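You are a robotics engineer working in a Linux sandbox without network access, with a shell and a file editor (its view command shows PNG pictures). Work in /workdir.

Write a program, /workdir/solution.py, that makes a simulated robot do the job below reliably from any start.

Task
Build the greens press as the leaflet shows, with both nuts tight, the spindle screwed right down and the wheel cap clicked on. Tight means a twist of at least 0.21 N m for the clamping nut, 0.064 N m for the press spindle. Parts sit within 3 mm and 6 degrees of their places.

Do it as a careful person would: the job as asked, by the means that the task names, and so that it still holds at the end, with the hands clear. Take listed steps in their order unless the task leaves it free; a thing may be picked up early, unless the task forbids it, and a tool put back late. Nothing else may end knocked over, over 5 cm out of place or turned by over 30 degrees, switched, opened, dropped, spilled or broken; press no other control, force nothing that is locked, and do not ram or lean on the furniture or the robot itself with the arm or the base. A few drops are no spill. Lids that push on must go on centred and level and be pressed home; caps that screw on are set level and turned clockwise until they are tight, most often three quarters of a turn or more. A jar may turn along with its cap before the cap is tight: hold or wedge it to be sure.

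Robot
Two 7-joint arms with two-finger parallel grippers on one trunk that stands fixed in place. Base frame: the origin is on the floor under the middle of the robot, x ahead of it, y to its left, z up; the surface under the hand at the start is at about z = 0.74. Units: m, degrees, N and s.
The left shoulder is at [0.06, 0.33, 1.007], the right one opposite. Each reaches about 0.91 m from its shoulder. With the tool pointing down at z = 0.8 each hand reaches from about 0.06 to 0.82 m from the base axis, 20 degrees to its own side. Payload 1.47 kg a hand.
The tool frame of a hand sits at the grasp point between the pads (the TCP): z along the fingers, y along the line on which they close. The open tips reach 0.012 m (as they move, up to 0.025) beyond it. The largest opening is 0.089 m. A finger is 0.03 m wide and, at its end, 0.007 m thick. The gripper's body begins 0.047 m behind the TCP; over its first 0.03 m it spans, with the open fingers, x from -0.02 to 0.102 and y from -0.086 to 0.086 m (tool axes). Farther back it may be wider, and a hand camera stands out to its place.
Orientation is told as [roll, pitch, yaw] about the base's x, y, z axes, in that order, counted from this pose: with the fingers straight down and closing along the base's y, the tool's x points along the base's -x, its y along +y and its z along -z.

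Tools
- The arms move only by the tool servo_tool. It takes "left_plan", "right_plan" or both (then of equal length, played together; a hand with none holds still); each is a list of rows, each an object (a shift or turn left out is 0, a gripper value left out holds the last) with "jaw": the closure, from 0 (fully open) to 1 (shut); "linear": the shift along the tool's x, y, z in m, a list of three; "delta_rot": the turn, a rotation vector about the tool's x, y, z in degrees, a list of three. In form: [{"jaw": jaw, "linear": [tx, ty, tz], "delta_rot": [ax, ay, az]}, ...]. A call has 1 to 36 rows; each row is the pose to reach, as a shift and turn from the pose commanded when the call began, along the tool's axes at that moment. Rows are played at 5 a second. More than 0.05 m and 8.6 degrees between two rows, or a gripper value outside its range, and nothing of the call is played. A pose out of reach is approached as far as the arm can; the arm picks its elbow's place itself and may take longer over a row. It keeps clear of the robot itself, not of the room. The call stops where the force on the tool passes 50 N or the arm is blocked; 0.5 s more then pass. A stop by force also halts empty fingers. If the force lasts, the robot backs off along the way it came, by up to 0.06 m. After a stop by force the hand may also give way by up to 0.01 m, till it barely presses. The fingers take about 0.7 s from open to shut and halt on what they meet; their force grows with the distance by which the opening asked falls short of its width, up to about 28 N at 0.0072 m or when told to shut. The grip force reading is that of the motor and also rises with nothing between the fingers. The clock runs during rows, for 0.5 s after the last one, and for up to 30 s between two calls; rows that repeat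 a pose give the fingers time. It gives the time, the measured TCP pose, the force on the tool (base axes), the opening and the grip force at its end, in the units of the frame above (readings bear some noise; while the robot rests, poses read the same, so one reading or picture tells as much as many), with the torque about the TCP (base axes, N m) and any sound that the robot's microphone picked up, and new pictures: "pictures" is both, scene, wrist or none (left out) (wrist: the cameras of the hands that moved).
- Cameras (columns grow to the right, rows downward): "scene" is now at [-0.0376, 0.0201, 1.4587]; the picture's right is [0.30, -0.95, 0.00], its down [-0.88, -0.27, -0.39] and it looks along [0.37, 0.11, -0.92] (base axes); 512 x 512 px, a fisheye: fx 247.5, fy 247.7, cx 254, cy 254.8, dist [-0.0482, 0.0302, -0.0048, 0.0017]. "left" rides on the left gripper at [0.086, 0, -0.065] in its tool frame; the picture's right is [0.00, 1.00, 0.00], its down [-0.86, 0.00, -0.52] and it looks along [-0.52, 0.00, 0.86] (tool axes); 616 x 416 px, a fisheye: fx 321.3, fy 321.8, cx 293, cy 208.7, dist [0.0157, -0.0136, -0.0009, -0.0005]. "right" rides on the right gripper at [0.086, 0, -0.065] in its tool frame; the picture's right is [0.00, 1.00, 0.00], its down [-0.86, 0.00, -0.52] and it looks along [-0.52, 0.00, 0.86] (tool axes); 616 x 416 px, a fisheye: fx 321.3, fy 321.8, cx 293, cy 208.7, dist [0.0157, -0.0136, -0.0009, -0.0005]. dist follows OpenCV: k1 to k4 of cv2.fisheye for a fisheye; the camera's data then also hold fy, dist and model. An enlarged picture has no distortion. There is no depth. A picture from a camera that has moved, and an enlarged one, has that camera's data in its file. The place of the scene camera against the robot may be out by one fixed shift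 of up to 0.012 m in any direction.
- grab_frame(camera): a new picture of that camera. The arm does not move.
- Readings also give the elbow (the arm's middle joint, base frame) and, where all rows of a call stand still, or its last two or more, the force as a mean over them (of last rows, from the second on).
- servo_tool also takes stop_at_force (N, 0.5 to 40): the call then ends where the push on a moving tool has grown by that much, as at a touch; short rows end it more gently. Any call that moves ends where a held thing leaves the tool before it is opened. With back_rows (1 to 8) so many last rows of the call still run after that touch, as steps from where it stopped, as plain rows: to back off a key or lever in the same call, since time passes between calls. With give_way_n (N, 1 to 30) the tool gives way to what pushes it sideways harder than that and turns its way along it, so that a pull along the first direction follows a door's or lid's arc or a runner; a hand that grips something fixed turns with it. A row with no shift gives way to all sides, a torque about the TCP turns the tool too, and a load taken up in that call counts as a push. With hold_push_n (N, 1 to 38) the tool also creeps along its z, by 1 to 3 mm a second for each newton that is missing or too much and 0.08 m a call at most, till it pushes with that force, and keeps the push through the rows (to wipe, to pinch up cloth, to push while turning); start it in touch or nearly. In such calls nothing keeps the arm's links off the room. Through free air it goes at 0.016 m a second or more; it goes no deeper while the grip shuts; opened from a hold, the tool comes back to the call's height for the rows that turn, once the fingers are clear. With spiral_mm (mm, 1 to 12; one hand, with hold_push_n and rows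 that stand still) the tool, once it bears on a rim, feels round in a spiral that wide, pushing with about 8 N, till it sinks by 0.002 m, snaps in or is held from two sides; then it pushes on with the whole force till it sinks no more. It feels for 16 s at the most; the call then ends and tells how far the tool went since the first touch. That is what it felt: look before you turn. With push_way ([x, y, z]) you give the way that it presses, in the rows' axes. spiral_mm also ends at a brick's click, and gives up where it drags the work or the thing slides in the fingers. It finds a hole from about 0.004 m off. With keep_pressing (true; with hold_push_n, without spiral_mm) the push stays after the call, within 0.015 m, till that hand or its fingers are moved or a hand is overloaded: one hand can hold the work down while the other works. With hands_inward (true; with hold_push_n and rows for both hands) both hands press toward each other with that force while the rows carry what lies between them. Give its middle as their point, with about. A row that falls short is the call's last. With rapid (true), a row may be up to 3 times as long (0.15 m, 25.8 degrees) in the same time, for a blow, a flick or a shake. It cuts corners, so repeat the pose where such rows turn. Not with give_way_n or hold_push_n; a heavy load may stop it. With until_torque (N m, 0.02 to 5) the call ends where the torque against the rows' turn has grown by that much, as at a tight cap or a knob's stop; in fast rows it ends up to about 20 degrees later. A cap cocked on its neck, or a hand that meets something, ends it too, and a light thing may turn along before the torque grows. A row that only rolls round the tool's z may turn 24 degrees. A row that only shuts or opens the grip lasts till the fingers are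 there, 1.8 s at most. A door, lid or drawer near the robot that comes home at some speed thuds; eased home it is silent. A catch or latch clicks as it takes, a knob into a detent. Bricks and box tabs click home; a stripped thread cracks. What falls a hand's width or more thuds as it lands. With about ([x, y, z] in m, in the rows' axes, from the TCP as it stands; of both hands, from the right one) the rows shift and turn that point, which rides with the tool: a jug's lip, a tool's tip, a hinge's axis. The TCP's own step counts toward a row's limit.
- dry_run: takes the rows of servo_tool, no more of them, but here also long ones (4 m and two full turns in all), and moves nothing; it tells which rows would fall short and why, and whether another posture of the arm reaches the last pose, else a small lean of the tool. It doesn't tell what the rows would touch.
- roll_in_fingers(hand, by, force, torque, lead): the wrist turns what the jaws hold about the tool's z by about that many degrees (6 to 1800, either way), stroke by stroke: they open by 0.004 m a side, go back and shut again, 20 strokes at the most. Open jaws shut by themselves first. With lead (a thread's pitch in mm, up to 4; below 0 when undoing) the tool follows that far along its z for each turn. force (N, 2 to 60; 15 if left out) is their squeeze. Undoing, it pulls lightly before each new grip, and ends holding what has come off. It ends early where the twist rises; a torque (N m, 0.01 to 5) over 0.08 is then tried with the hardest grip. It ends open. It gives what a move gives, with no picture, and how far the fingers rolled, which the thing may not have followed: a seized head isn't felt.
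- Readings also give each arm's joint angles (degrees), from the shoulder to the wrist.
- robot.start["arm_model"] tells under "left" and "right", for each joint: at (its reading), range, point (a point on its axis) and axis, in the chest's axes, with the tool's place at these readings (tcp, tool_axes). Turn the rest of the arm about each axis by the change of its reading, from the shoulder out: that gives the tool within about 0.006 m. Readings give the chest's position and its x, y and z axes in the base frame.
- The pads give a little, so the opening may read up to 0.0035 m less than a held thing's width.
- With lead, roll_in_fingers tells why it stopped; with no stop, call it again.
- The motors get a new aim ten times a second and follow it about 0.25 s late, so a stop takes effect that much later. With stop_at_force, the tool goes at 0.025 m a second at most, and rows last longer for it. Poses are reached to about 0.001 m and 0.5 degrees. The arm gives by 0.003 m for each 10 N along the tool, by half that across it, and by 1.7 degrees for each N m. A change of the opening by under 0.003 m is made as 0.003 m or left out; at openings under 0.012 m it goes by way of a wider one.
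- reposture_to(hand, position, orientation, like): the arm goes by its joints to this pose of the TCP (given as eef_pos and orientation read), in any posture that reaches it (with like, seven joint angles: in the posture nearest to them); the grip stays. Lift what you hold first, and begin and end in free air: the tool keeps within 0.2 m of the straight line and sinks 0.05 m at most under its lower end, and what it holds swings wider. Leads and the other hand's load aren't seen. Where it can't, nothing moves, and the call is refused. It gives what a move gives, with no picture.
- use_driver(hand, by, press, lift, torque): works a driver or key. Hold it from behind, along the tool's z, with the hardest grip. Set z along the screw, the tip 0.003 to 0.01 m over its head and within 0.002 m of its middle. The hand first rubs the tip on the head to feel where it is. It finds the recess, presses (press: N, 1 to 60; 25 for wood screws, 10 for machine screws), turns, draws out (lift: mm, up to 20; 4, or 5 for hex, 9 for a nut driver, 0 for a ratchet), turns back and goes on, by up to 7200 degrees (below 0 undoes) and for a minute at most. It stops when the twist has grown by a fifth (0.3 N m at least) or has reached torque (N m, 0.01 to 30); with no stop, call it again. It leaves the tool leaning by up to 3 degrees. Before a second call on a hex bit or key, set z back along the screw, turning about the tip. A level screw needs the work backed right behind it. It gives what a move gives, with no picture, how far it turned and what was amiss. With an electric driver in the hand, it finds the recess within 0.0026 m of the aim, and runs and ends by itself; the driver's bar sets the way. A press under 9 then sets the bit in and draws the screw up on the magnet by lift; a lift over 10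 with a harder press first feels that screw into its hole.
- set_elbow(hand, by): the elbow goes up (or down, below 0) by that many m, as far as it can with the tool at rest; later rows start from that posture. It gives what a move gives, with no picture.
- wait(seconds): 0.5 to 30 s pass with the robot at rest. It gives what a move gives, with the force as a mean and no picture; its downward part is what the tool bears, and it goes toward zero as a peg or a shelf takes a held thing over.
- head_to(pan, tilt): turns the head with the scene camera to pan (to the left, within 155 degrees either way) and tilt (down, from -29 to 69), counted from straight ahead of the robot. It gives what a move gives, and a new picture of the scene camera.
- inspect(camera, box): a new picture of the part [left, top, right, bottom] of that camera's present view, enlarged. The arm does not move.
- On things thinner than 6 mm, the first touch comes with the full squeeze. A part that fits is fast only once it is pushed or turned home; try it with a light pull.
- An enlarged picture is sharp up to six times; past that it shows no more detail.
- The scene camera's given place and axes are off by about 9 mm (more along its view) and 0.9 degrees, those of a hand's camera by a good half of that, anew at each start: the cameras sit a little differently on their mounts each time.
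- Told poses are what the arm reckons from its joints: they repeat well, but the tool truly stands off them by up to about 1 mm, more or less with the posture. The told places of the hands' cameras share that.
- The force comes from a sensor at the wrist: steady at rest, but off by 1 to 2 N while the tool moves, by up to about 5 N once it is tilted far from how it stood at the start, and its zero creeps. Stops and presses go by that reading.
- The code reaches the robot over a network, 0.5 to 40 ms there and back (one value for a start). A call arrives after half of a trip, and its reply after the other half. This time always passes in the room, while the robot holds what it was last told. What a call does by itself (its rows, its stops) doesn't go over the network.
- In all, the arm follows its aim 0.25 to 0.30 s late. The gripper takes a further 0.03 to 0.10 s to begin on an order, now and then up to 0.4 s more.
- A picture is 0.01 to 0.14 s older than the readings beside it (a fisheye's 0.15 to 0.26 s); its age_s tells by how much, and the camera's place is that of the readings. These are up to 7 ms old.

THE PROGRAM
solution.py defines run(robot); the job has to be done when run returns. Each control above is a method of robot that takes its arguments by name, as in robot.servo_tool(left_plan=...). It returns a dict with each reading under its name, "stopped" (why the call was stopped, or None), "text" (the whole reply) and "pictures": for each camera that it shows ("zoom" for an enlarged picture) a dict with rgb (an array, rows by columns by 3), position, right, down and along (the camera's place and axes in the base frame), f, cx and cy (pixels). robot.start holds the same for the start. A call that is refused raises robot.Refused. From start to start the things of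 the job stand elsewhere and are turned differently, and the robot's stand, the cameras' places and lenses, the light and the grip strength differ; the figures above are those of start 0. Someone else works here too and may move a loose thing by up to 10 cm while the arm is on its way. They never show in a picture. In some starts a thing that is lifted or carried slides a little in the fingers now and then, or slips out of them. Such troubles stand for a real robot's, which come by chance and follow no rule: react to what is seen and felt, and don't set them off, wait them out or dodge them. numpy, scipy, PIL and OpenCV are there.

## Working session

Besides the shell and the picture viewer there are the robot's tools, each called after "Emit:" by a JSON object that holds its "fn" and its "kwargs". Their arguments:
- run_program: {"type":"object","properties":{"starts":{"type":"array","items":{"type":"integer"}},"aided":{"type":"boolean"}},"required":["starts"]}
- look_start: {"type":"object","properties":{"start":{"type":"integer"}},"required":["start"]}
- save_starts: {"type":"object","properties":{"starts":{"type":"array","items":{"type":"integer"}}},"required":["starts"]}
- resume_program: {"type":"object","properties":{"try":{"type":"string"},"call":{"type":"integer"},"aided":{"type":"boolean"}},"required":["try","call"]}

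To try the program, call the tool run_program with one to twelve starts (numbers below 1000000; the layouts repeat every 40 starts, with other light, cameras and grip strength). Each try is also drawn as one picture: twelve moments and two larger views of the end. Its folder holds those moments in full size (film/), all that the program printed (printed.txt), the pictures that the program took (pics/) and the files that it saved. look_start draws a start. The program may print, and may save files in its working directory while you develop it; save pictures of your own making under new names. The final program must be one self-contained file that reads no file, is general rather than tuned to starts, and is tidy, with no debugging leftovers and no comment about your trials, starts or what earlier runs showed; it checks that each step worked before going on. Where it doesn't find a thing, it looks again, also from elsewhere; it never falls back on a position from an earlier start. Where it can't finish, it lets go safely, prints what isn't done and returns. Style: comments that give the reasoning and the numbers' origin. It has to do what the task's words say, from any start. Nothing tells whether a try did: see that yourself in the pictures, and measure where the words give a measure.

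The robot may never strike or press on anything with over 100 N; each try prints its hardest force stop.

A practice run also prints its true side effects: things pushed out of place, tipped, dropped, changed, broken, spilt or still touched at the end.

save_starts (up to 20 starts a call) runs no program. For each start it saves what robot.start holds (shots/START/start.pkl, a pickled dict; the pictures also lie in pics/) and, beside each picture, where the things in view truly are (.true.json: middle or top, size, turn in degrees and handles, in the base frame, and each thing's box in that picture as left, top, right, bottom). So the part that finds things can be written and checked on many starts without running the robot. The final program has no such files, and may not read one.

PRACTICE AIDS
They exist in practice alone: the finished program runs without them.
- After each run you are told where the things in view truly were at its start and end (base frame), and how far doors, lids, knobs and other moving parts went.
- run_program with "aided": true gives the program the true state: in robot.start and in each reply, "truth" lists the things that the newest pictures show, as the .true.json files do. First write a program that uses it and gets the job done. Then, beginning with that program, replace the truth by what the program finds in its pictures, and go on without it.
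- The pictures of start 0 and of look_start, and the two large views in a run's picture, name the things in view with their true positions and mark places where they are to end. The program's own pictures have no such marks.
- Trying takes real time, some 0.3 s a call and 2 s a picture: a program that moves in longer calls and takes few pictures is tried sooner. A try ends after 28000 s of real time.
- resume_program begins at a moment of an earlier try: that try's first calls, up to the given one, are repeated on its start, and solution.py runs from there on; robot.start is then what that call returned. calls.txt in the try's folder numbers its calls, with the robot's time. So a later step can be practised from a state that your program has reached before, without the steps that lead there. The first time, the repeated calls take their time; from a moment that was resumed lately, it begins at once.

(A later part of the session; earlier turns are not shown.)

View /tmp/a.png

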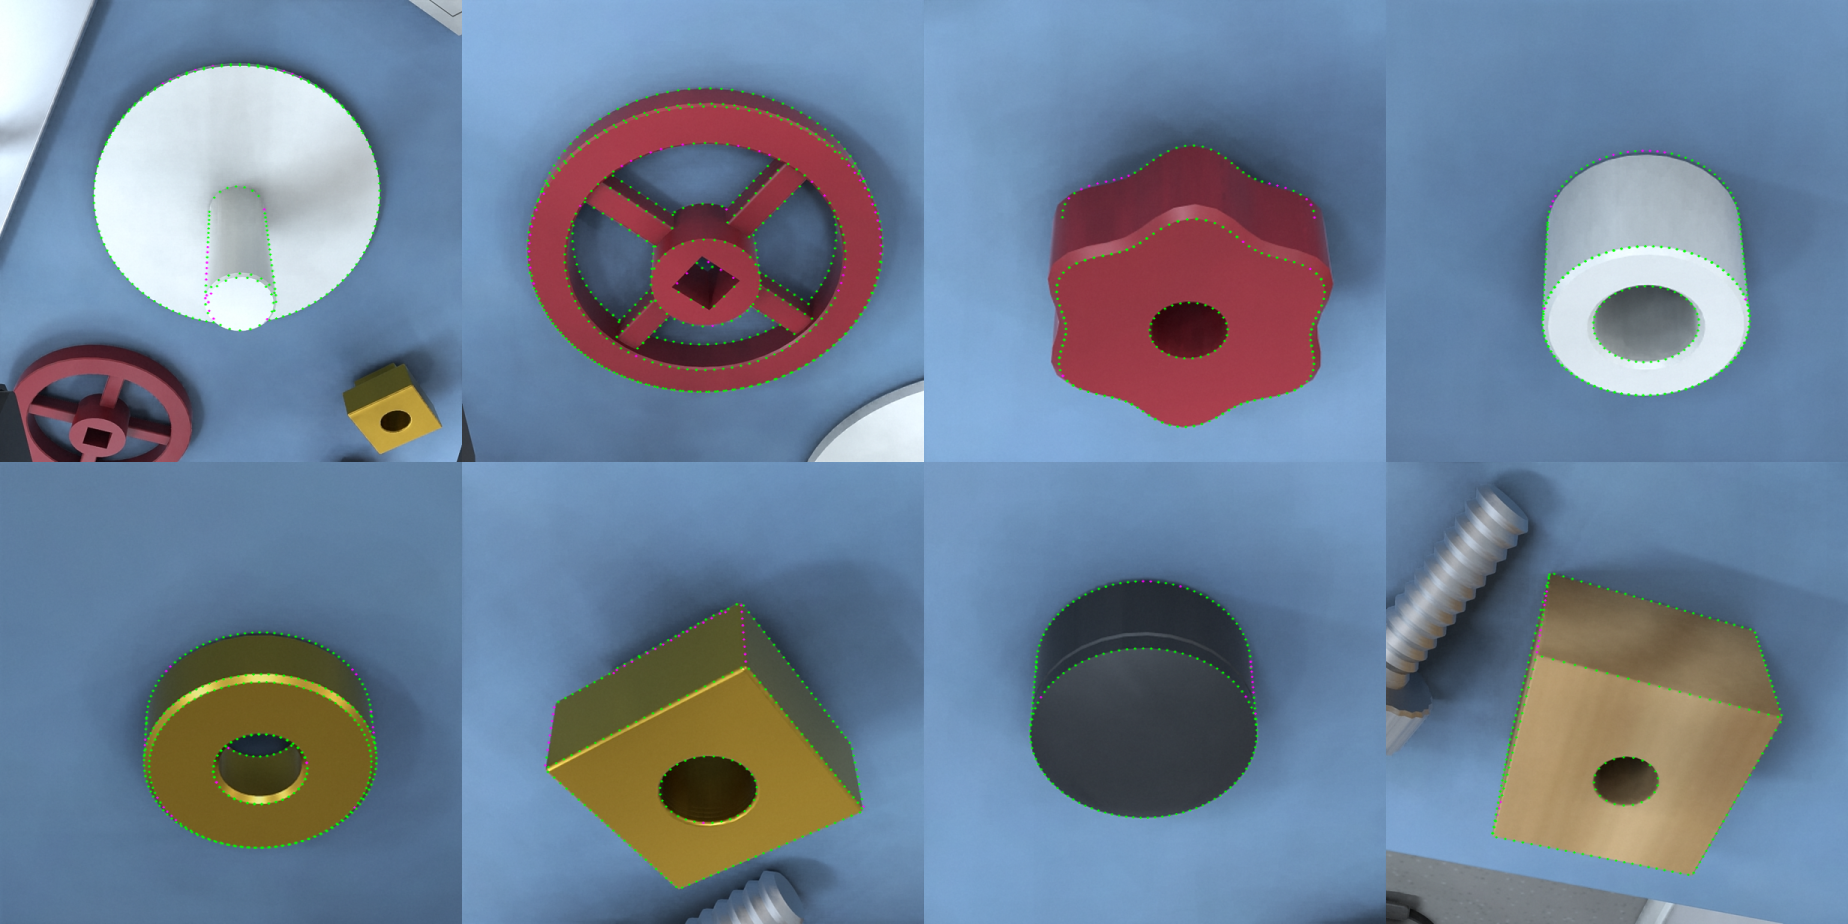

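View /tmp/b.png

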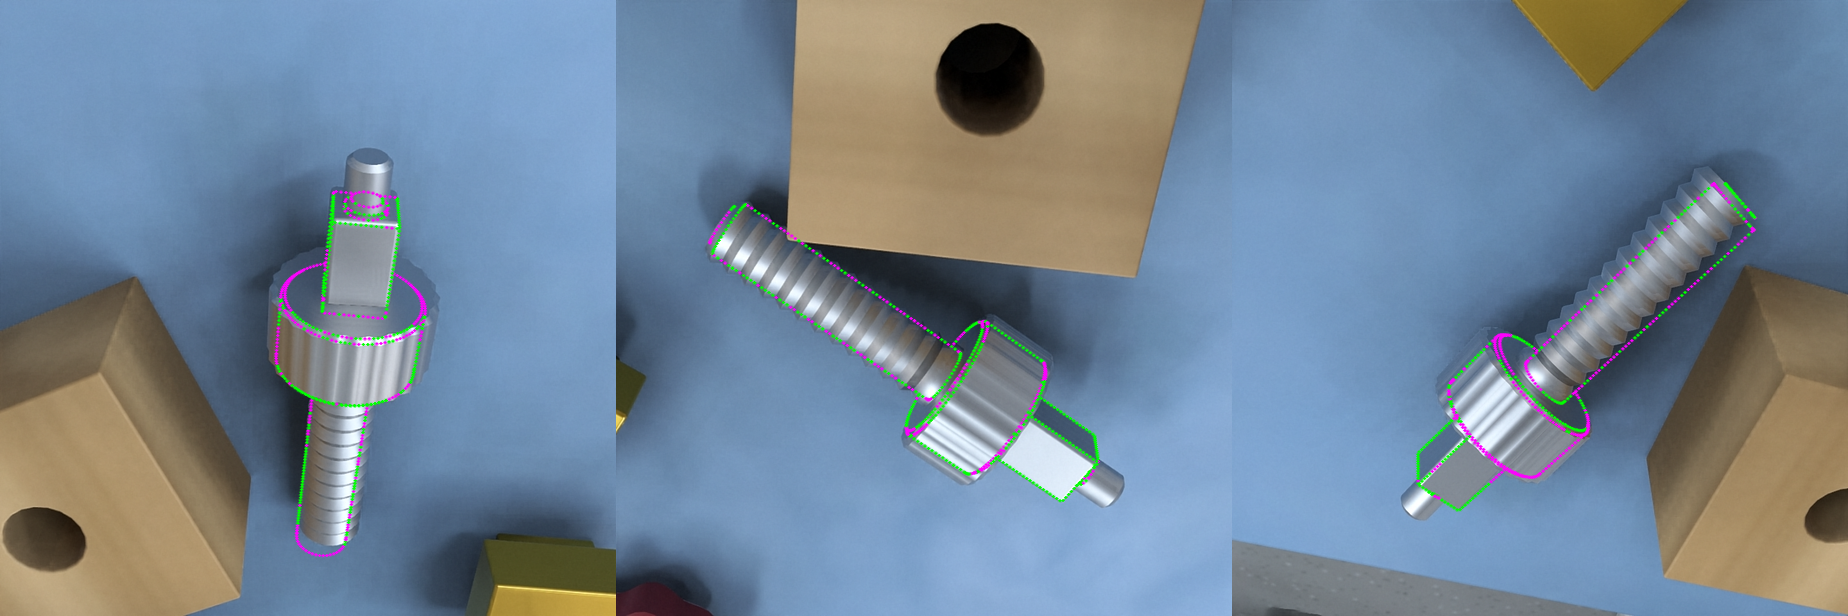

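```bash
cd /workdir && ls -la . src dev runs && wc -l src/* dev/* && cat src/p1_geom.py src/p2_shapes.py
```

```text
.:
total 64
drwxr-xr-x  9 agent agent  4096 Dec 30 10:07 .
drwxr-xr-x 22 root  root   4096 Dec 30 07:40 ..
drwxr-xr-x  2 agent agent  4096 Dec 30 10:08 __pycache__
drwxr-xr-x  2 agent agent  4096 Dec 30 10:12 dev
drwxr-xr-x  2 agent agent  4096 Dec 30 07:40 pics
drwxr-xr-x  9 agent agent  4096 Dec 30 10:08 runs
drwxr-xr-x 42 agent agent  4096 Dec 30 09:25 shots
-rw-r--r--  1 agent agent 27108 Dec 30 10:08 solution.py
drwxr-xr-x  2 agent agent  4096 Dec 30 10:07 src
drwxr-xr-x  3 agent agent  4096 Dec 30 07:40 start0

dev:
total 32
drwxr-xr-x 2 agent agent 4096 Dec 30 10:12 .
drwxr-xr-x 9 agent agent 4096 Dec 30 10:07 ..
-rw-r--r-- 1 agent agent 2410 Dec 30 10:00 base.py
-rw-r--r-- 1 agent agent 1824 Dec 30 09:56 cam.py
-rw-r--r-- 1 agent agent 3552 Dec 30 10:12 dims.py
-rw-r--r-- 1 agent agent 2866 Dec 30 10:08 h_dims.py
-rwxr-xr-x 1 agent agent  155 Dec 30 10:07 mk.sh
-rw-r--r-- 1 agent agent 1128 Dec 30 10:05 tools.py

runs:
total 36
drwxr-xr-x 9 agent agent 4096 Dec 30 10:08 .
drwxr-xr-x 9 agent agent 4096 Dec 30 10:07 ..
drwxr-xr-x 3 agent agent 4096 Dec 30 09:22 002_start1
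drwxr-xr-x 4 agent agent 4096 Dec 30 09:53 004_start0
drwxr-xr-x 4 agent agent 4096 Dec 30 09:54 005_start0
drwxr-xr-x 4 agent agent 4096 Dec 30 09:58 006_start0
drwxr-xr-x 4 agent agent 4096 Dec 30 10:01 007_start0
drwxr-xr-x 4 agent agent 4096 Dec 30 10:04 008_start0
drwxr-xr-x 4 agent agent 4096 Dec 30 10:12 009_start13

src:
total 40
drwxr-xr-x 2 agent agent 4096 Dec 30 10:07 .
drwxr-xr-x 9 agent agent 4096 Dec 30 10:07 ..
-rw-r--r-- 1 agent agent 1921 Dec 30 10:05 p1_geom.py
-rw-r--r-- 1 agent agent 7667 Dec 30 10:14 p2_shapes.py
-rw-r--r-- 1 agent agent 8882 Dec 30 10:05 p3_vision.py
-rw-r--r-- 1 agent agent 5789 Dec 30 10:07 p5_arm.py
   71 src/p1_geom.py
  149 src/p2_shapes.py
  170 src/p3_vision.py
  126 src/p5_arm.py
   41 dev/base.py
   35 dev/cam.py
   51 dev/dims.py
   52 dev/h_dims.py
    3 dev/mk.sh
   22 dev/tools.py
  720 total
import cv2
import numpy as np
from scipy.spatial.transform import Rotation

MM = 0.001
TABLE = 0.74        # height of the table top, from the robot's description


# --------------------------------------------------------------------------
# Poses are 4 x 4 matrices in the base frame; angles are in degrees.
# --------------------------------------------------------------------------

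def frame(position=(0, 0, 0), axes=np.eye(3)):
    pose = np.eye(4)
    pose[:3, :3], pose[:3, 3] = axes, position
    return pose


def turn(order, *angles):
    """Turns about the moving axes named in `order`, as a pose."""
    angles = angles if len(angles) > 1 else angles[0]
    return frame(axes=Rotation.from_euler(order, angles, degrees=True).as_matrix())


def shift(x=0.0, y=0.0, z=0.0):
    return frame((x, y, z))


def standing(x, y, z=TABLE, yaw=0.0):
    return shift(x, y, z) @ turn("Z", yaw)


def small(step):
    """The pose made of a shift (step[:3]) and a rotation vector (step[3:])."""
    return frame(step[:3], Rotation.from_rotvec(step[3:], degrees=True).as_matrix())


def as_step(pose):
    return np.r_[pose[:3, 3], Rotation.from_matrix(pose[:3, :3]).as_rotvec(degrees=True)]


def inverse(pose):
    return frame(-pose[:3, :3].T @ pose[:3, 3], pose[:3, :3].T)


def carry(pose, points):
    return np.asarray(points, float) @ pose[:3, :3].T + pose[:3, 3]


def bearing(vector):
    return float(np.degrees(np.arctan2(vector[1], vector[0])))


def heading(angle):
    return np.array([np.cos(np.radians(angle)), np.sin(np.radians(angle)), 0.0])


def wrap(angle, period=360.0):
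    return (angle + period / 2) % period - period / 2


def lean(pose):
    """How far the z axis of a pose is from upright."""
    return float(np.degrees(np.arccos(np.clip(pose[2, 2], -1, 1))))


def apart(a, b):
    """Distance between two poses, seen from above."""
    return float(np.linalg.norm(a[:2, 3] - b[:2, 3]))


# --------------------------------------------------------------------------
# Shapes. The same models serve to find a part in a picture and to keep the
# hand clear of it.
# --------------------------------------------------------------------------

class Solid:
    """A section swept along z. All sizes are given in mm.

    The section is a point (which gives round things), a box with the half
    sides `box`, or a six-lobed star. `profile` lists (z, growth): the section
    grows outward by that much at that height, which also makes chamfers."""

    def __init__(self, profile, box=None, lobes=0.0, at=(0, 0), hole=False, drawn=True):
        self.z, self.grow = np.array(profile, float).T * MM
        self.box = None if box is None else np.array(box) * MM
        self.lobes, self.at = lobes * MM, np.array(at) * MM
        self.hole, self.drawn = hole, drawn

    def distance(self, points):
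        """Roughly the distance of points from the surface; negative inside."""
        x, y, z = points[..., 0] - self.at[0], points[..., 1] - self.at[1], points[..., 2]
        if self.box is not None:
            side = np.maximum(np.abs(x) - self.box[0], np.abs(y) - self.box[1])
        else:
            side = np.hypot(x, y)
            if self.lobes:
                side = side - self.lobes * np.cos(6 * np.arctan2(y, x))
        side = side - np.interp(z, self.z, self.grow)
        return np.maximum(side, np.maximum(self.z[0] - z, z - self.z[-1]))

    def curves(self, eye, spacing):
        """Its edges and its outline as seen from `eye`, as lines of points."""
        def line(a, b):
            return np.linspace(a, b, max(3, int(np.linalg.norm(np.subtract(b, a)) / spacing)))

        centre = np.r_[self.at, 0.0]
        signs = np.array([(1, 1), (-1, 1), (-1, -1), (1, -1), (1, 1)])
        rings = list(zip(self.z, self.grow))
        for z, grow in rings:
            if self.box is not None:
                corners = np.c_[signs * (self.box + grow), np.full(5, z)] + centre
                yield from (line(a, b) for a, b in zip(corners, corners[1:]))
            elif grow > 0:
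                angle = np.linspace(0, 2 * np.pi, max(16, int(2 * np.pi * grow / spacing)))
                r = grow + self.lobes * np.cos(6 * angle)
                yield np.c_[r * np.cos(angle), r * np.sin(angle), np.full(len(r), z)] + centre
        to_eye = (eye - centre)[:2]
        for (z0, r0), (z1, r1) in zip(rings, rings[1:]):
            if z1 - z0 < 3 * MM or self.lobes or self.hole:
                continue
            if self.box is not None:
                for sign in signs[:4]:
                    yield line(np.r_[sign * (self.box + r0), z0],
                               np.r_[sign * (self.box + r1), z1]) + centre
            elif np.linalg.norm(to_eye) > max(r0, r1):
                opening = np.degrees(np.arccos(r0 / np.linalg.norm(to_eye)))
                for sign in (-1, 1):
                    way = heading(bearing(to_eye) + sign * opening)
                    yield line(way * r0 + (0, 0, z0), way * r1 + (0, 0, z1)) + centre


class Shape:
    """A thing made of solids, with its origin in the middle of its underside.

    `period` is the turn about z after which it looks the same; 0 if round."""

    def __init__(self, name, period, *solids):
        self.name, self.period, self.solids = name, period, solids
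        full = [s for s in solids if not s.hole]
        self.height = max(s.z[-1] for s in full)
        self.radius = max(np.linalg.norm(np.abs(s.at) + s.box + s.grow.max()) if s.box is not None
                          else np.linalg.norm(s.at) + s.grow.max() + s.lobes for s in full)

    def distance(self, points):
        result = np.inf
        for solid in self.solids:       # a hole cuts the solids listed before it
            own = solid.distance(points)
            result = np.maximum(result, -own) if solid.hole else np.minimum(result, own)
        return result

    def hides(self, points, eye):
        """Which points (in the shape's frame) the shape hides from the eye."""
        rays = eye - points
        length = np.linalg.norm(rays, axis=1, keepdims=True)
        rays = rays / length
        # Only the stretch of each ray within the shape's bounding ball is walked.
        middle, ball = (0, 0, self.height / 2), np.hypot(self.radius, self.height / 2)
        nearest = np.sum((middle - points) * rays, axis=1, keepdims=True)
        half = np.sqrt(np.maximum(0, ball ** 2 + nearest ** 2 - np.sum(
            (middle - points) ** 2, axis=1, keepdims=True)))
        first, last = np.clip(nearest - half, 0, length), np.clip(nearest + half, 0, length)
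        steps = first + (last - first) * np.linspace(0.06, 1, 50) ** 2
        walked = points[:, None] + rays[:, None] * steps[..., None]
        return (self.distance(walked) < -0.08 * MM).any(axis=1)

    def edges(self, eye, spacing):
        """Points on the edges that the eye sees, and the edges' directions."""
        curves = [c for s in self.solids if s.drawn for c in s.curves(eye, spacing)]
        points = np.vstack([(c[1:] + c[:-1]) / 2 for c in curves])
        ways = np.vstack([np.diff(c, axis=0) for c in curves])
        keep = (np.abs(self.distance(points)) < 0.3 * MM) & ~self.hides(points, eye)
        return points[keep], ways[keep] / np.linalg.norm(ways[keep], axis=1, keepdims=True)


def barrel(radius, z0, z1, chamfer=0.0, **more):
    """A cylinder whose upper edge is chamfered."""
    top = [(z1 - chamfer, radius), (z1, radius - chamfer)] if chamfer else [(z1, radius)]
    return Solid([(z0, radius)] + top, **more)


def brick(length, width, z0, z1, **more):
    return Solid([(z0, 0), (z1, 0)], box=(length / 2, width / 2), **more)


def bore(radius, z0, z1, chamfer=0.0, **more):
    """A round hole. It overshoots a little so that it leaves no skin."""
    return barrel(radius, z0 - 0.1, z1 + 0.1, -chamfer, hole=True, **more)


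def slot(side, z0, z1):
    return brick(side, side, z0 - 0.1, z1 + 0.1, hole=True)


# The sizes (mm) were measured in enlarged pictures of the parts.
ROD_X = 105
STAND = Shape("stand", 180, brick(260, 170, 0, 8),
              *[Solid([(8, 5), (162, 5), (163, 4), (180, 4), (181, 3)], at=(x, 0))
                for x in (-ROD_X, ROD_X)],
              *[Solid([(8, 4), (12, 4), (16, 1)], at=(x, y))
                for x in (-56.5, 56.5) for y in (-56.5, 56.5)])
DISH = Shape("drip dish", 0, barrel(75, 0, 28), bore(72, 3, 28))
TRIVET = Shape("cross trivet", 90, brick(138, 12, 0, 12), brick(12, 138, 0, 12))
CUP = Shape("strainer cup", 0, barrel(68, 0, 60), bore(65, 3, 60))
PLATE = Shape("press plate", 0, barrel(62, 0, 5), barrel(12, 5, 75, 1))
SLEEVE = Shape("long sleeve", 0, barrel(11, 0, 110, 1), bore(5.5, 0, 110, 1))
BEAM = Shape("cross beam", 180, brick(250, 40, 0, 12), slot(25, 0, 12),
             *[bore(5.5, 0, 12, at=(x, 0)) for x in (-ROD_X, ROD_X)])
SPACER = Shape("short spacer", 0, barrel(11, 0, 16, 1), bore(5.5, 0, 16, 1))
BUSH = Shape("square bush", 90, brick(24, 24, 0, 10), brick(36, 36, 10, 26), bore(7, 0, 26))
WASHER = Shape("thick washer", 0, barrel(13, 0, 8, 1), bore(5.3, 0, 8, 0.7))
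NUT = Shape("clamping nut", 60, barrel(9, 0, 5), barrel(14.7, 5, 17, 1, lobes=1.3), bore(4, 0, 17))
SPINDLE = Shape("press spindle", 90, barrel(7, 0, 40), barrel(14, 40, 54),
                brick(12, 12, 54, 72), barrel(4, 72, 80))
WHEEL = Shape("hand wheel", 90, Solid([(0, 50), (11, 50), (12, 49)]), barrel(14, 0, 18), slot(12.5, 0, 18))
CAP = Shape("wheel cap", 0, Solid([(0, 12), (12, 12), (14, 0)]))
BLOCK = Shape("spindle block", 90, brick(56, 56, 0, 44), bore(8, 4, 44))
RACK = Shape("sleeve rack", 180, brick(90, 40, 0, 8))
```

```bash
cd /workdir && cat src/p3_vision.py src/p5_arm.py
```

```text
# --------------------------------------------------------------------------
# Pictures, and fitting shapes to the edges in them
# --------------------------------------------------------------------------

class View:
    """A picture with its camera. `fix` corrects the camera's told pose."""

    def __init__(self, picture, fix=np.eye(4)):
        axes = np.array([picture["right"], picture["down"], picture["along"]], float).T
        self.told = frame(picture["position"], Rotation.from_matrix(axes).as_matrix())
        self.pose = self.told @ fix
        self.focal = np.array([picture["f"], picture.get("fy", picture["f"])])
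        self.centre = np.array([picture["cx"], picture["cy"]])
        self.fisheye = picture.get("dist")
        self.rgb = np.asarray(picture["rgb"])
        # On a log scale an edge between two dark faces counts like one between bright ones.
        self.tone = cv2.GaussianBlur(np.log(self.rgb.astype(np.float32) + 30), (0, 0), 0.8)
        self.hidden_by = []     # (shape, pose) of things that may stand in the way

    def bend(self, angle):
        return 1 + sum(k * angle ** (2 * i + 2) for i, k in enumerate(self.fisheye))

    def lens(self, local):
        """Pixels of points given in the camera's frame."""
        if self.fisheye is None:
            flat = local[..., :2] / np.maximum(local[..., 2:], 1e-6)
        else:
            off = np.linalg.norm(local[..., :2], axis=-1, keepdims=True) + 1e-12
            angle = np.arctan2(off, local[..., 2:])
            flat = local[..., :2] / off * angle * self.bend(np.minimum(angle, 1.3))
        return flat * self.focal + self.centre

    def pixels(self, points):
        return self.lens(carry(inverse(self.pose), points))

    def on_level(self, pixels, z):
        """Where the rays through these pixels meet the height z."""
        flat = (np.asarray(pixels, float) - self.centre) / self.focal
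        ahead = np.ones(flat.shape[:-1] + (1,))
        if self.fisheye is not None:
            angle = bent = np.linalg.norm(flat, axis=-1, keepdims=True) + 1e-12
            for _ in range(6):
                angle = bent / self.bend(angle)
            flat, ahead = flat / bent * np.sin(angle), np.cos(angle)
        rays = np.concatenate([flat, ahead], axis=-1) @ self.pose[:3, :3].T
        return self.pose[:3, 3] + rays * (z - self.pose[2, 3]) / np.minimum(rays[..., 2:], -1e-3)

    def shows(self, pixels, margin=3):
        size = np.array(self.rgb.shape[1::-1])
        return np.all((pixels >= margin) & (pixels < size - margin - 1), axis=-1)

    def scale(self, point):
        """Pixels per metre at this point."""
        return self.focal[0] / np.linalg.norm(point - self.pose[:3, 3])

    def edges(self, shape, pose):
        """The edge points of a shape (in its frame) that this picture should show."""
        eye = self.pose[:3, 3]
        spacing = np.clip(shape.radius / 18, 0.8 * MM, 4 * MM)
        points, ways = shape.edges(carry(inverse(pose), eye), spacing)
        keep = self.shows(self.pixels(carry(pose, points)))
        for other, place in self.hidden_by:
            if keep.any():
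                back = inverse(place)
                keep[keep] = ~other.hides(carry(back @ pose, points[keep]), carry(back, eye))
        return points[keep], ways[keep]

    def outline(self, local_pose, points, ways):
        """Pixels and unit normals of edge points, for a pose in the camera's frame."""
        pixels = self.lens(carry(local_pose, points))
        along = self.lens(carry(local_pose, points + ways * 0.1 * MM)) - pixels
        along /= np.linalg.norm(along, axis=1, keepdims=True) + 1e-12
        return pixels, along[:, ::-1] * (1, -1)

    def nearest_edges(self, pixels, normals, reach):
        """Offset (px) along each normal to the likeliest edge, and how clear that edge is."""
        offsets = np.arange(-int(reach) - 3, int(reach) + 4)
        profile = 0
        for aside in (-1.5, 0, 1.5):        # three lines side by side average the grain away
            start = pixels + aside * normals[:, ::-1] * (1, -1)
            grid = (start[:, None] + offsets[:, None] * normals[:, None]).astype(np.float32)
            profile = profile + cv2.remap(self.tone, grid, None, cv2.INTER_LINEAR,
                                          borderMode=cv2.BORDER_REPLICATE) / 3
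        slope = np.linalg.norm(profile[:, 2:] - profile[:, :-2], axis=2) / 2
        before, here, after = slope[:, :-2], slope[:, 1:-1], slope[:, 2:]
        peak = (here >= before) & (here > after) & (here > 0.012)
        where = offsets[2:-2] + 0.5 * (after - before) / np.maximum(2 * here - before - after, 1e-6)
        clear = peak * here ** 2 / (here ** 2 + 0.035 ** 2)
        best = np.argmax(clear * np.exp(-2 * (where * peak / reach) ** 2), axis=1)
        rows = np.arange(len(pixels))
        return (where * peak)[rows, best], clear[rows, best]

    def edge_field(self, blur):
        """Edge direction at each pixel as a doubled angle, weighted by clearness and spread."""
        gx = cv2.Sobel(self.tone, -1, 1, 0, scale=1 / 8)
        gy = cv2.Sobel(self.tone, -1, 0, 1, scale=1 / 8)
        xx, yy, xy = (gx * gx).sum(2), (gy * gy).sum(2), (gx * gy).sum(2)
        field = np.dstack([xx - yy, 2 * xy]) / (xx + yy + 0.05 ** 2)[..., None]
        return cv2.GaussianBlur(field, (0, 0), blur)


def search(view, shape, guess, span, yaws=(0,)):
    """The best pose on a grid of level shifts (up to `span`) and turns about the vertical."""
    step = max(span / 10, 0.5 * MM)
    field = view.edge_field(max(1.0, 0.7 * step * view.scale(guess[:3, 3])))
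    line = np.arange(-span, span + step / 2, step)
    shifts = np.stack(np.meshgrid(line, line, [0.0]), axis=-1).reshape(-1, 3)
    best = (-np.inf, guess)
    for yaw in yaws:
        pose = frame(guess[:3, 3], (turn("Z", yaw) @ guess)[:3, :3])
        points, ways = view.edges(shape, pose)
        if len(points) < 10:
            continue
        _, normals = view.outline(inverse(view.pose) @ pose, points, ways)
        doubled = np.c_[normals[:, 0] ** 2 - normals[:, 1] ** 2, 2 * normals.prod(axis=1)]
        grid = view.pixels(carry(pose, points) + shifts[:, None]).astype(np.float32)
        scores = (cv2.remap(field, grid, None, cv2.INTER_LINEAR) * doubled).sum(2).mean(1)
        if scores.max() > best[0]:
            best = (scores.max(), shift(*shifts[scores.argmax()]) @ pose)
    return best[1]


def adjust(sightings, sigma, reach):
    """Robust least squares on the distances between model edges and picture edges.

    A sighting is (view, shape, place); place(x) gives the shape's pose in that
    camera's frame for the unknowns x, which are expected within `sigma` of 0.
    Edges are first sought within `reach` (m), then ever closer.
    Returns x and the share of the model's edges that the pictures confirm."""
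    sigma = np.asarray(sigma, float)
    free, x = np.flatnonzero(sigma), np.zeros(len(sigma))
    support = 0.0
    for stage in np.geomspace(reach, 0.4 * MM, 4):
        samples = [view.edges(shape, view.pose @ place(x)) for view, shape, place in sightings]
        for _ in range(3):
            rows, misses, hits = [np.diag(1 / sigma[free])], [-x[free] / sigma[free]], []
            for (view, _, place), (points, ways) in zip(sightings, samples):
                if len(points) < 10:
                    continue
                pose = place(x)
                scale = view.focal[0] / np.linalg.norm(carry(pose, points.mean(0)))
                window = max(2.0, stage * scale)
                pixels, normals = view.outline(pose, points, ways)
                offset, clear = view.nearest_edges(pixels, normals, window)
                hits.append((clear > 0.2) & (np.abs(offset) < max(1.2, 0.35 * MM * scale)))
                weight = np.sqrt(clear) / (1 + (2 * offset / window) ** 2) / window
                slopes = []
                for i in free:
                    step = np.eye(len(x))[i] * sigma[i] * 1e-3
                    moved = view.lens(carry(place(x + step), points)) - pixels
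                    slopes.append((moved * normals).sum(1) / step[i])
                rows.append(np.array(slopes).T * weight[:, None])
                misses.append(offset * weight)
            x[free] += np.linalg.lstsq(np.vstack(rows), np.concatenate(misses), rcond=None)[0]
            support = float(np.concatenate(hits).mean()) if hits else 0.0
    return x, support


def fit(views, shape, guess, sigma, reach=2 * MM, axes=np.eye(3)):
    """Refine a pose. `sigma` tells how far it may shift along and turn about `axes`."""
    pivot = frame(carry(guess, (0, 0, shape.height / 2)), axes)

    def moved(x):
        return pivot @ small(x) @ inverse(pivot) @ guess

    x, support = adjust([(v, shape, lambda x, v=v: inverse(v.pose) @ moved(x)) for v in views],
                        sigma, reach)
    return moved(x), support


# --------------------------------------------------------------------------
# The arms
# --------------------------------------------------------------------------

OPEN = 0.089            # the largest opening
SHOULDER = {"left": np.array([0.06, 0.33, 1.007]), "right": np.array([0.06, -0.33, 1.007])}
FLIP = turn("X", 180)   # from upright axes to those of a tool that points down


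class Trouble(Exception):
    """A step went wrong; it may be tried again."""


def hand_pose(position, camera_way, tilt=0.0, roll=0.0):
    """A tool pose, told by the bearing from the fingers to the hand camera.

    A positive tilt swings the fingers toward that bearing, which lifts the camera."""
    return shift(*position) @ turn("ZYX", camera_way, -tilt, roll) @ FLIP


def tip_length(opening):
    """How far the fingertips reach beyond the TCP; they swing on 55 mm links."""
    return float(np.sqrt(0.055 ** 2 - (opening / 2 - 0.009) ** 2) - 0.0305)


class Arm:
    def __init__(self, robot, side):
        self.robot, self.side, self.shoulder = robot, side, SHOULDER[side]
        self.read(robot.start)
        self.aim = self.pose.copy()             # the commanded pose, which rows count from
        self.lens = View(robot.start["pictures"][side])
        self.mount = inverse(self.pose) @ self.lens.told
        self.fix = np.eye(4)                    # from the told camera pose to the true one
        self.load = None                        # (shape, its pose in the tool's frame)

    def read(self, reply):
        roll, pitch, yaw = reply[self.side + "_orientation"]
        self.pose = (shift(*reply[self.side + "_eef_pos"]) @ turn("ZYX", yaw, pitch, roll)
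                     @ turn("Y", 180))
        self.width = reply[self.side + "_width"]
        self.force = np.array(reply[self.side + "_contact_force"])
        self.moment = np.array(reply[self.side + "_moment"])
        self.reply = reply
        return reply["stopped"]

    # ---- reach

    def wrist(self, pose):
        """The wrist's centre: 247 mm behind the TCP and 76 mm aside (from the arm model)."""
        along = pose[:3, 2]
        flange = pose[:3, 3] - 0.247 * along
        aside = self.shoulder - flange - along * np.dot(self.shoulder - flange, along)
        return flange + 0.076 * aside / (np.linalg.norm(aside) + 1e-9)

    def stretch(self, pose):
        return float(np.linalg.norm(self.wrist(pose) - self.shoulder))

    def outward(self, point):
        return bearing(np.asarray(point) - self.shoulder)

    def angles(self, pose):
        """Camera bearing, tilt and roll. The last joint is at mid range with the
        camera pointing outward, so the bearing is counted from there."""
        way, tilt, roll = Rotation.from_matrix((pose @ FLIP)[:3, :3]).as_euler("ZYX", degrees=True)
        middle = self.outward(pose[:3, 3])
        return np.array([middle + wrap(way - middle), -tilt, roll])

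    def line(self, start, end, step=0.035):
        """Rows from one pose to another; a row may be 50 mm and 8.6 degrees long."""
        a, b = self.angles(start), self.angles(end)
        count = int(max(1, np.ceil(np.linalg.norm(end[:3, 3] - start[:3, 3]) / step),
                        np.ceil(np.abs(b - a).sum() / 8)))
        return [hand_pose(start[:3, 3] + (end[:3, 3] - start[:3, 3]) * i / count,
                          *(a + (b - a) * i / count)) for i in range(1, count + 1)]

    # ---- moving

    def play(self, poses, opening=None, **options):
        """Run through these poses. Returns why the arm stopped early, if it did."""
        for first in range(0, len(poses), 21):      # 21 rows turn by less than half a circle
            part = poses[first:first + 21]
            steps = [as_step(inverse(self.aim) @ pose) for pose in part]
            rows = [{"linear": s[:3].tolist(), "delta_rot": s[3:].tolist()} for s in steps]
            if opening is not None:
                rows[0]["jaw"] = float(np.clip(1 - opening / OPEN, 0, 1))
            stopped = self.read(self.robot.servo_tool(**{self.side + "_plan": rows}, **options))
            self.aim = part[-1].copy()
            miss = as_step(inverse(self.aim) @ self.pose)
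            if stopped or np.linalg.norm(miss[:3]) > 2.5 * MM or np.linalg.norm(miss[3:]) > 1.2:
                self.aim = self.pose.copy()
            if stopped:
                return stopped
        return None

    def move(self, target, step=0.035, **options):
        rows = self.line(self.aim, target, step)
        return self.play(rows + rows[-1:], **options)

    # ---- seeing

    def picture(self):
        return View(self.robot.grab_frame(camera=self.side)["pictures"][self.side], self.fix)

    def close_up(self, points):
        """An enlarged picture that takes in these points, as far as the camera sees them."""
        self.lens.pose = self.pose @ self.mount @ self.fix
        pixels = self.lens.pixels(points)
        size = np.array(self.lens.rgb.shape[1::-1])
        low, high = np.clip(pixels.min(0), 0, size), np.clip(pixels.max(0), 0, size)
        # A sixfold enlargement is the most that adds detail.
        half = np.clip((high - low).max() / 2, size[0] / 12, size[1] / 2)
        middle = np.clip((low + high) / 2, half, size - half)
        box = [int(v) for v in np.r_[middle - half, middle + half]]
        return View(self.robot.inspect(camera=self.side, box=box)["pictures"]["zoom"], self.fix)


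def hull(shape, pose, margin=0.0):
    """Points that enclose a shape."""
    if shape.period == 180:
        x, y = shape.solids[0].box + margin
        ring = np.array([(x, y, 0), (-x, y, 0), (-x, -y, 0), (x, -y, 0)])
    else:
        ring = np.array([heading(a) for a in range(0, 360, 30)]) * (shape.radius + margin)
    return carry(pose, np.vstack([ring, ring + (0, 0, shape.height)]))
```

```bash
cd /workdir && cat dev/mk.sh dev/tools.py dev/h_dims.py dev/dims.py
```

```text
#!/bin/bash
# builds solution.py from the parts, plus an optional harness
cd /workdir; cat src/p*.py "$@" > solution.py; python3 -m py_compile solution.py
import sys,glob,pickle,json,os
sys.path.insert(0,'/workdir/dev')
import numpy as np, cv2
from cam import tile
np.set_printoptions(precision=4,suppress=True,linewidth=200)
for f in sorted(glob.glob('/workdir/src/p*.py')): exec(compile(open(f).read(),f,'exec'))
def loadpic(path):
    path=path.replace('.png','').replace('.json','')
    d=json.load(open(path+'.json')); d['rgb']=cv2.imread(path+'.png')[...,::-1].copy(); return d
def overlay(view,items,up=1,crop=False):
    im=cv2.resize(view.rgb,None,fx=up,fy=up,interpolation=cv2.INTER_CUBIC) if up!=1 else view.rgb.copy()
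    al=[]
    for shape,pose in items:
        p,w=view.edges(shape,pose)
        if not len(p): continue
        px,n=view.outline(inverse(view.pose)@pose,p,w); off,cl=view.nearest_edges(px,n,3)
        al.append(px)
        for q,o,c in zip((px+.5)*up-.5,off,cl):
            cv2.circle(im,(int(q[0]*16),int(q[1]*16)),16,(0,255,0) if c>.2 and abs(o)<1.5 else (255,0,255),-1,cv2.LINE_AA,4)
    if crop and al:
        al=np.vstack(al)*up; a=np.maximum(al.min(0)-20,0).astype(int); b=(al.max(0)+20).astype(int); im=im[a[1]:b[1],a[0]:b[0]]
    return im
import pickle
def run(robot):
    L,R=Arm(robot,'left'),Arm(robot,'right'); log=[]
    T={}
    for t in robot.start['truth']: T.setdefault(t['name'],[]).append(standing(*t['centre'][:2],t['foot_top_z'][0],t['yaw']))
    raw=robot.inspect
    def insp(**k):
        r=raw(**k); log[-1]['pic']=r['pictures']['zoom']; return r
    robot.inspect=insp
    def shots(a,shape,pose,h,ways,tilts=None,back=0.02):
        out=a.outward(pose[:3,3])
        for i,w in enumerate(ways):
            t=tilts[i] if tilts else 0
            tgt=hand_pose(pose[:3,3]*(1,1,0)+(0,0,h)+back*heading(out+w),out+w,t)
            if i==0:
                up=shift(z=max(0,.99-a.aim[2,3]))@a.aim; a.move(up); a.move(shift(z=max(0,.99-h))@tgt)
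            s=a.move(tgt); a.play([a.aim])
            log.append(dict(name=shape.name,guess=pose,hand=a.side,tool=a.pose)); print(shape.name,s,a.stretch(tgt),a.reply[a.side+'_joint angles'])
            a.close_up(hull(shape,pose,.008))
    def home(a):
        a.move(shift(z=max(0,1.0-a.aim[2,3]))@a.aim); a.move(hand_pose((.3,.55 if a.side=='left' else -.5,1.05),90 if a.side=='left' else -90))
    R.move(hand_pose((.3,-.5,1.05),-90))
    shots(L,STAND,T['press stand'][0],1.0,[100,10,-80],back=0)
    shots(L,BEAM,T['cross beam'][0],.88,[120,20,-60],back=0)
    shots(L,CUP,T['strainer cup'][0],.88,[100,0,-100])
    shots(L,DISH,T['drip dish'][0],.9,[100,0,-100])
    shots(L,TRIVET,T['cross trivet'][0],.86,[100,0,-100])
    shots(L,SLEEVE,T['long sleeve'][0],.93,[140,70,0],[0,0,25])
    log[-1]['x']=1
    shots(L,RACK,T['long sleeve'][0],.93,[140,70,0],[0,0,25])
    home(L)
    shots(R,PLATE,T['press plate'][0],.9,[-140,-60,0])
    shots(R,WHEEL,T['hand wheel'][0],.83,[-120,0,100])
    for sh,n in ((NUT,'clamping nut'),(SPACER,'short spacer'),(WASHER,'thick washer'),(BUSH,'square bush')):
        p=sorted(T[n],key=lambda p:p[0,3])[0]
        shots(R,sh,p,.815,[-120,0,100],[0,0,-12],back=0)
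    v=R.lens=View(robot.start['pictures']['right'])
    for sh,uv,z in ((CAP,(491-322,233-0),.75),(BLOCK,(552-322,108),.784),(SPINDLE,(554-322,149),.752)):
        v=View(robot.start['pictures']['right'])
        p=standing(*v.on_level((615-uv[0]/.7,415-uv[1]/.7),z)[:2]); print(sh.name,p[:3,3])
        if sh is SPINDLE: sh=Shape('press spindle',0,barrel(45,0,28))
        shots(R,sh,p,.815 if sh is CAP else .85,[-120,0,100],[0,0,-12],back=0)
    pickle.dump(log,open('log.pkl','wb'))
    # how far can the arm stretch
    R.move(shift(z=.15)@R.aim)
    for t,z in ((0,.95),(0,.8),(45,.8)):
      R.move(hand_pose((.55,-.45,.95),0,t))
      for x in np.arange(.72,.96,.005):
        p=hand_pose((x,-.33,z),0,t)
        if not .632<R.stretch(p)<.655: continue
        s=as_step(inverse(R.aim)@p)
        print(t,z,round(x,3),round(R.stretch(p),4),robot.dry_run(right_plan=[{'linear':s[:3].tolist(),'delta_rot':s[3:].tolist()}])['text'])
exec(open('/workdir/dev/tools.py').read())
LOG=pickle.load(open('/workdir/runs/009_start13/log.pkl','rb'))
def raw(shape,eye,sp):
    cs=[c for s in shape.solids if s.drawn for c in s.curves(eye,sp)]
    return np.vstack([(c[1:]+c[:-1])/2 for c in cs]),np.vstack([np.diff(c,axis=0) for c in cs])
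def joint(objs,fix,fixsig,reach=(1.5,1,.6,.4,.3),viewsig=(.0004,.05)):
    """objs: list of dict(make,dims,dsig,pose,psig,pics). Returns new fix; updates in place"""
    for stage in reach:
      for it in range(2):
        n=6; idx=[]
        for o in objs:
            o['i']=n; n+=6+len(o['dims'])+6*len(o['pics'])
        A=[];b=[]; sig=np.zeros(n); sig[:6]=fixsig; cur=np.zeros(n)
        for o in objs:
            i=o['i']; nd=len(o['dims']); sig[i:i+6]=o['psig']; sig[i+6:i+6+nd]=o['dsig']
            o.setdefault('dv',np.zeros((len(o['pics']),6)))
            sh=o['make'](*o['dims']); o['sup']=[]
            for k,v in enumerate(o['views']):
                j=i+6+nd+6*k; sig[j:j+6]=[viewsig[0]]*3+[viewsig[1]]*3; cur[j:j+6]=o['dv'][k]
                v.pose=v.told@small(o['dv'][k])@fix
                eye=carry(inverse(o['pose']),v.pose[:3,3]); sp=np.clip(sh.radius/25,.6*MM,2*MM)*1.00371
                P,W=raw(sh,eye,sp); keep=(np.abs(sh.distance(P))<.3*MM)&~sh.hides(P,eye)&v.shows(v.pixels(carry(o['pose'],P)))
                P,W=P[keep],W[keep]; W/=np.linalg.norm(W,axis=1,keepdims=True)
                T=inverse(v.pose)@o['pose']; px,nn=v.outline(T,P,W); sc=v.focal[0]/np.linalg.norm(T[:3,3]); win=max(2,stage*MM*sc)
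                off,cl=v.nearest_edges(px,nn,win); w=np.sqrt(cl)/(1+(2*off/win)**2)/win
                o['sup'].append(round(float(np.mean((cl>.2)&(np.abs(off)<max(1.2,.35*MM*sc)))),2))
                J=np.zeros((len(P),n))
                for a in range(6):
                    e=np.eye(6)[a]*(1e-6 if a<3 else 1e-3)
                    J[:,a]=J[:,j+a]=((v.lens(carry(inverse(small(e))@T,P))-px)*nn).sum(1)/e[a]
                    J[:,i+a]=((v.lens(carry(T@small(e),P))-px)*nn).sum(1)/e[a]
                for a in range(nd):
                    d=np.array(o['dims'],float); d[a]+=1e-5
                    P2,_=raw(o['make'](*d),eye,sp)
                    if len(P2)==len(keep): J[:,i+6+a]=((v.lens(carry(T,P2[keep]))-px)*nn).sum(1)/1e-5
                A.append(J*w[:,None]); b.append(off*w)
        fr=sig>0
        A=np.vstack(A)[:,fr]; A=np.vstack([A,np.diag(1/sig[fr])]); b=np.r_[np.concatenate(b),-cur[fr]/sig[fr]]
        x=np.zeros(n); x[fr]=np.linalg.lstsq(A*sig[fr],b,rcond=None)[0]*sig[fr]
        fix=fix@small(x[:6])
        for o in objs:
            i=o['i']; nd=len(o['dims']); o['pose']=o['pose']@small(x[i:i+6]); o['dims']=np.array(o['dims'])+x[i+6:i+6+nd]; o['dv']+=x[i+6+nd:i+6+nd+6*len(o['pics'])].reshape(-1,6)
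    return fix
def obj(name,make,dims,fix,dsig=1.0,yaw=True,span=.008,yaws=(0,),guess=None,zsig=0):
    pics=[l for l in LOG if l['name']==name]; views=[View(l['pic'],fix) for l in pics]; sh=make(*dims)
    g=pics[0]['guess'] if guess is None else guess
    p=search(views[0],sh,g,span,yaws); p,s=fit(views,sh,p,[.005,.005,0,0,0,3 if yaw else 0],3*MM)
    return dict(name=name,make=make,dims=dims,dsig=dsig,pose=p,psig=[.003,.003,zsig,0,0,2 if yaw else 0],pics=pics,views=views,guess=g)
def report(objs):
    for o in objs: print(o['name'],np.round(o['dims'],2),as_step(inverse(o['guess'])@o['pose']),o['sup'],np.abs(o['dv']).max(0))
def show(objs,path,n=3,k=(0,1,2),sc=1): tile([overlay(o['views'][i],[(o['make'](*o['dims']),o['pose'])]) for o in objs for i in k],n,path,sc)
```

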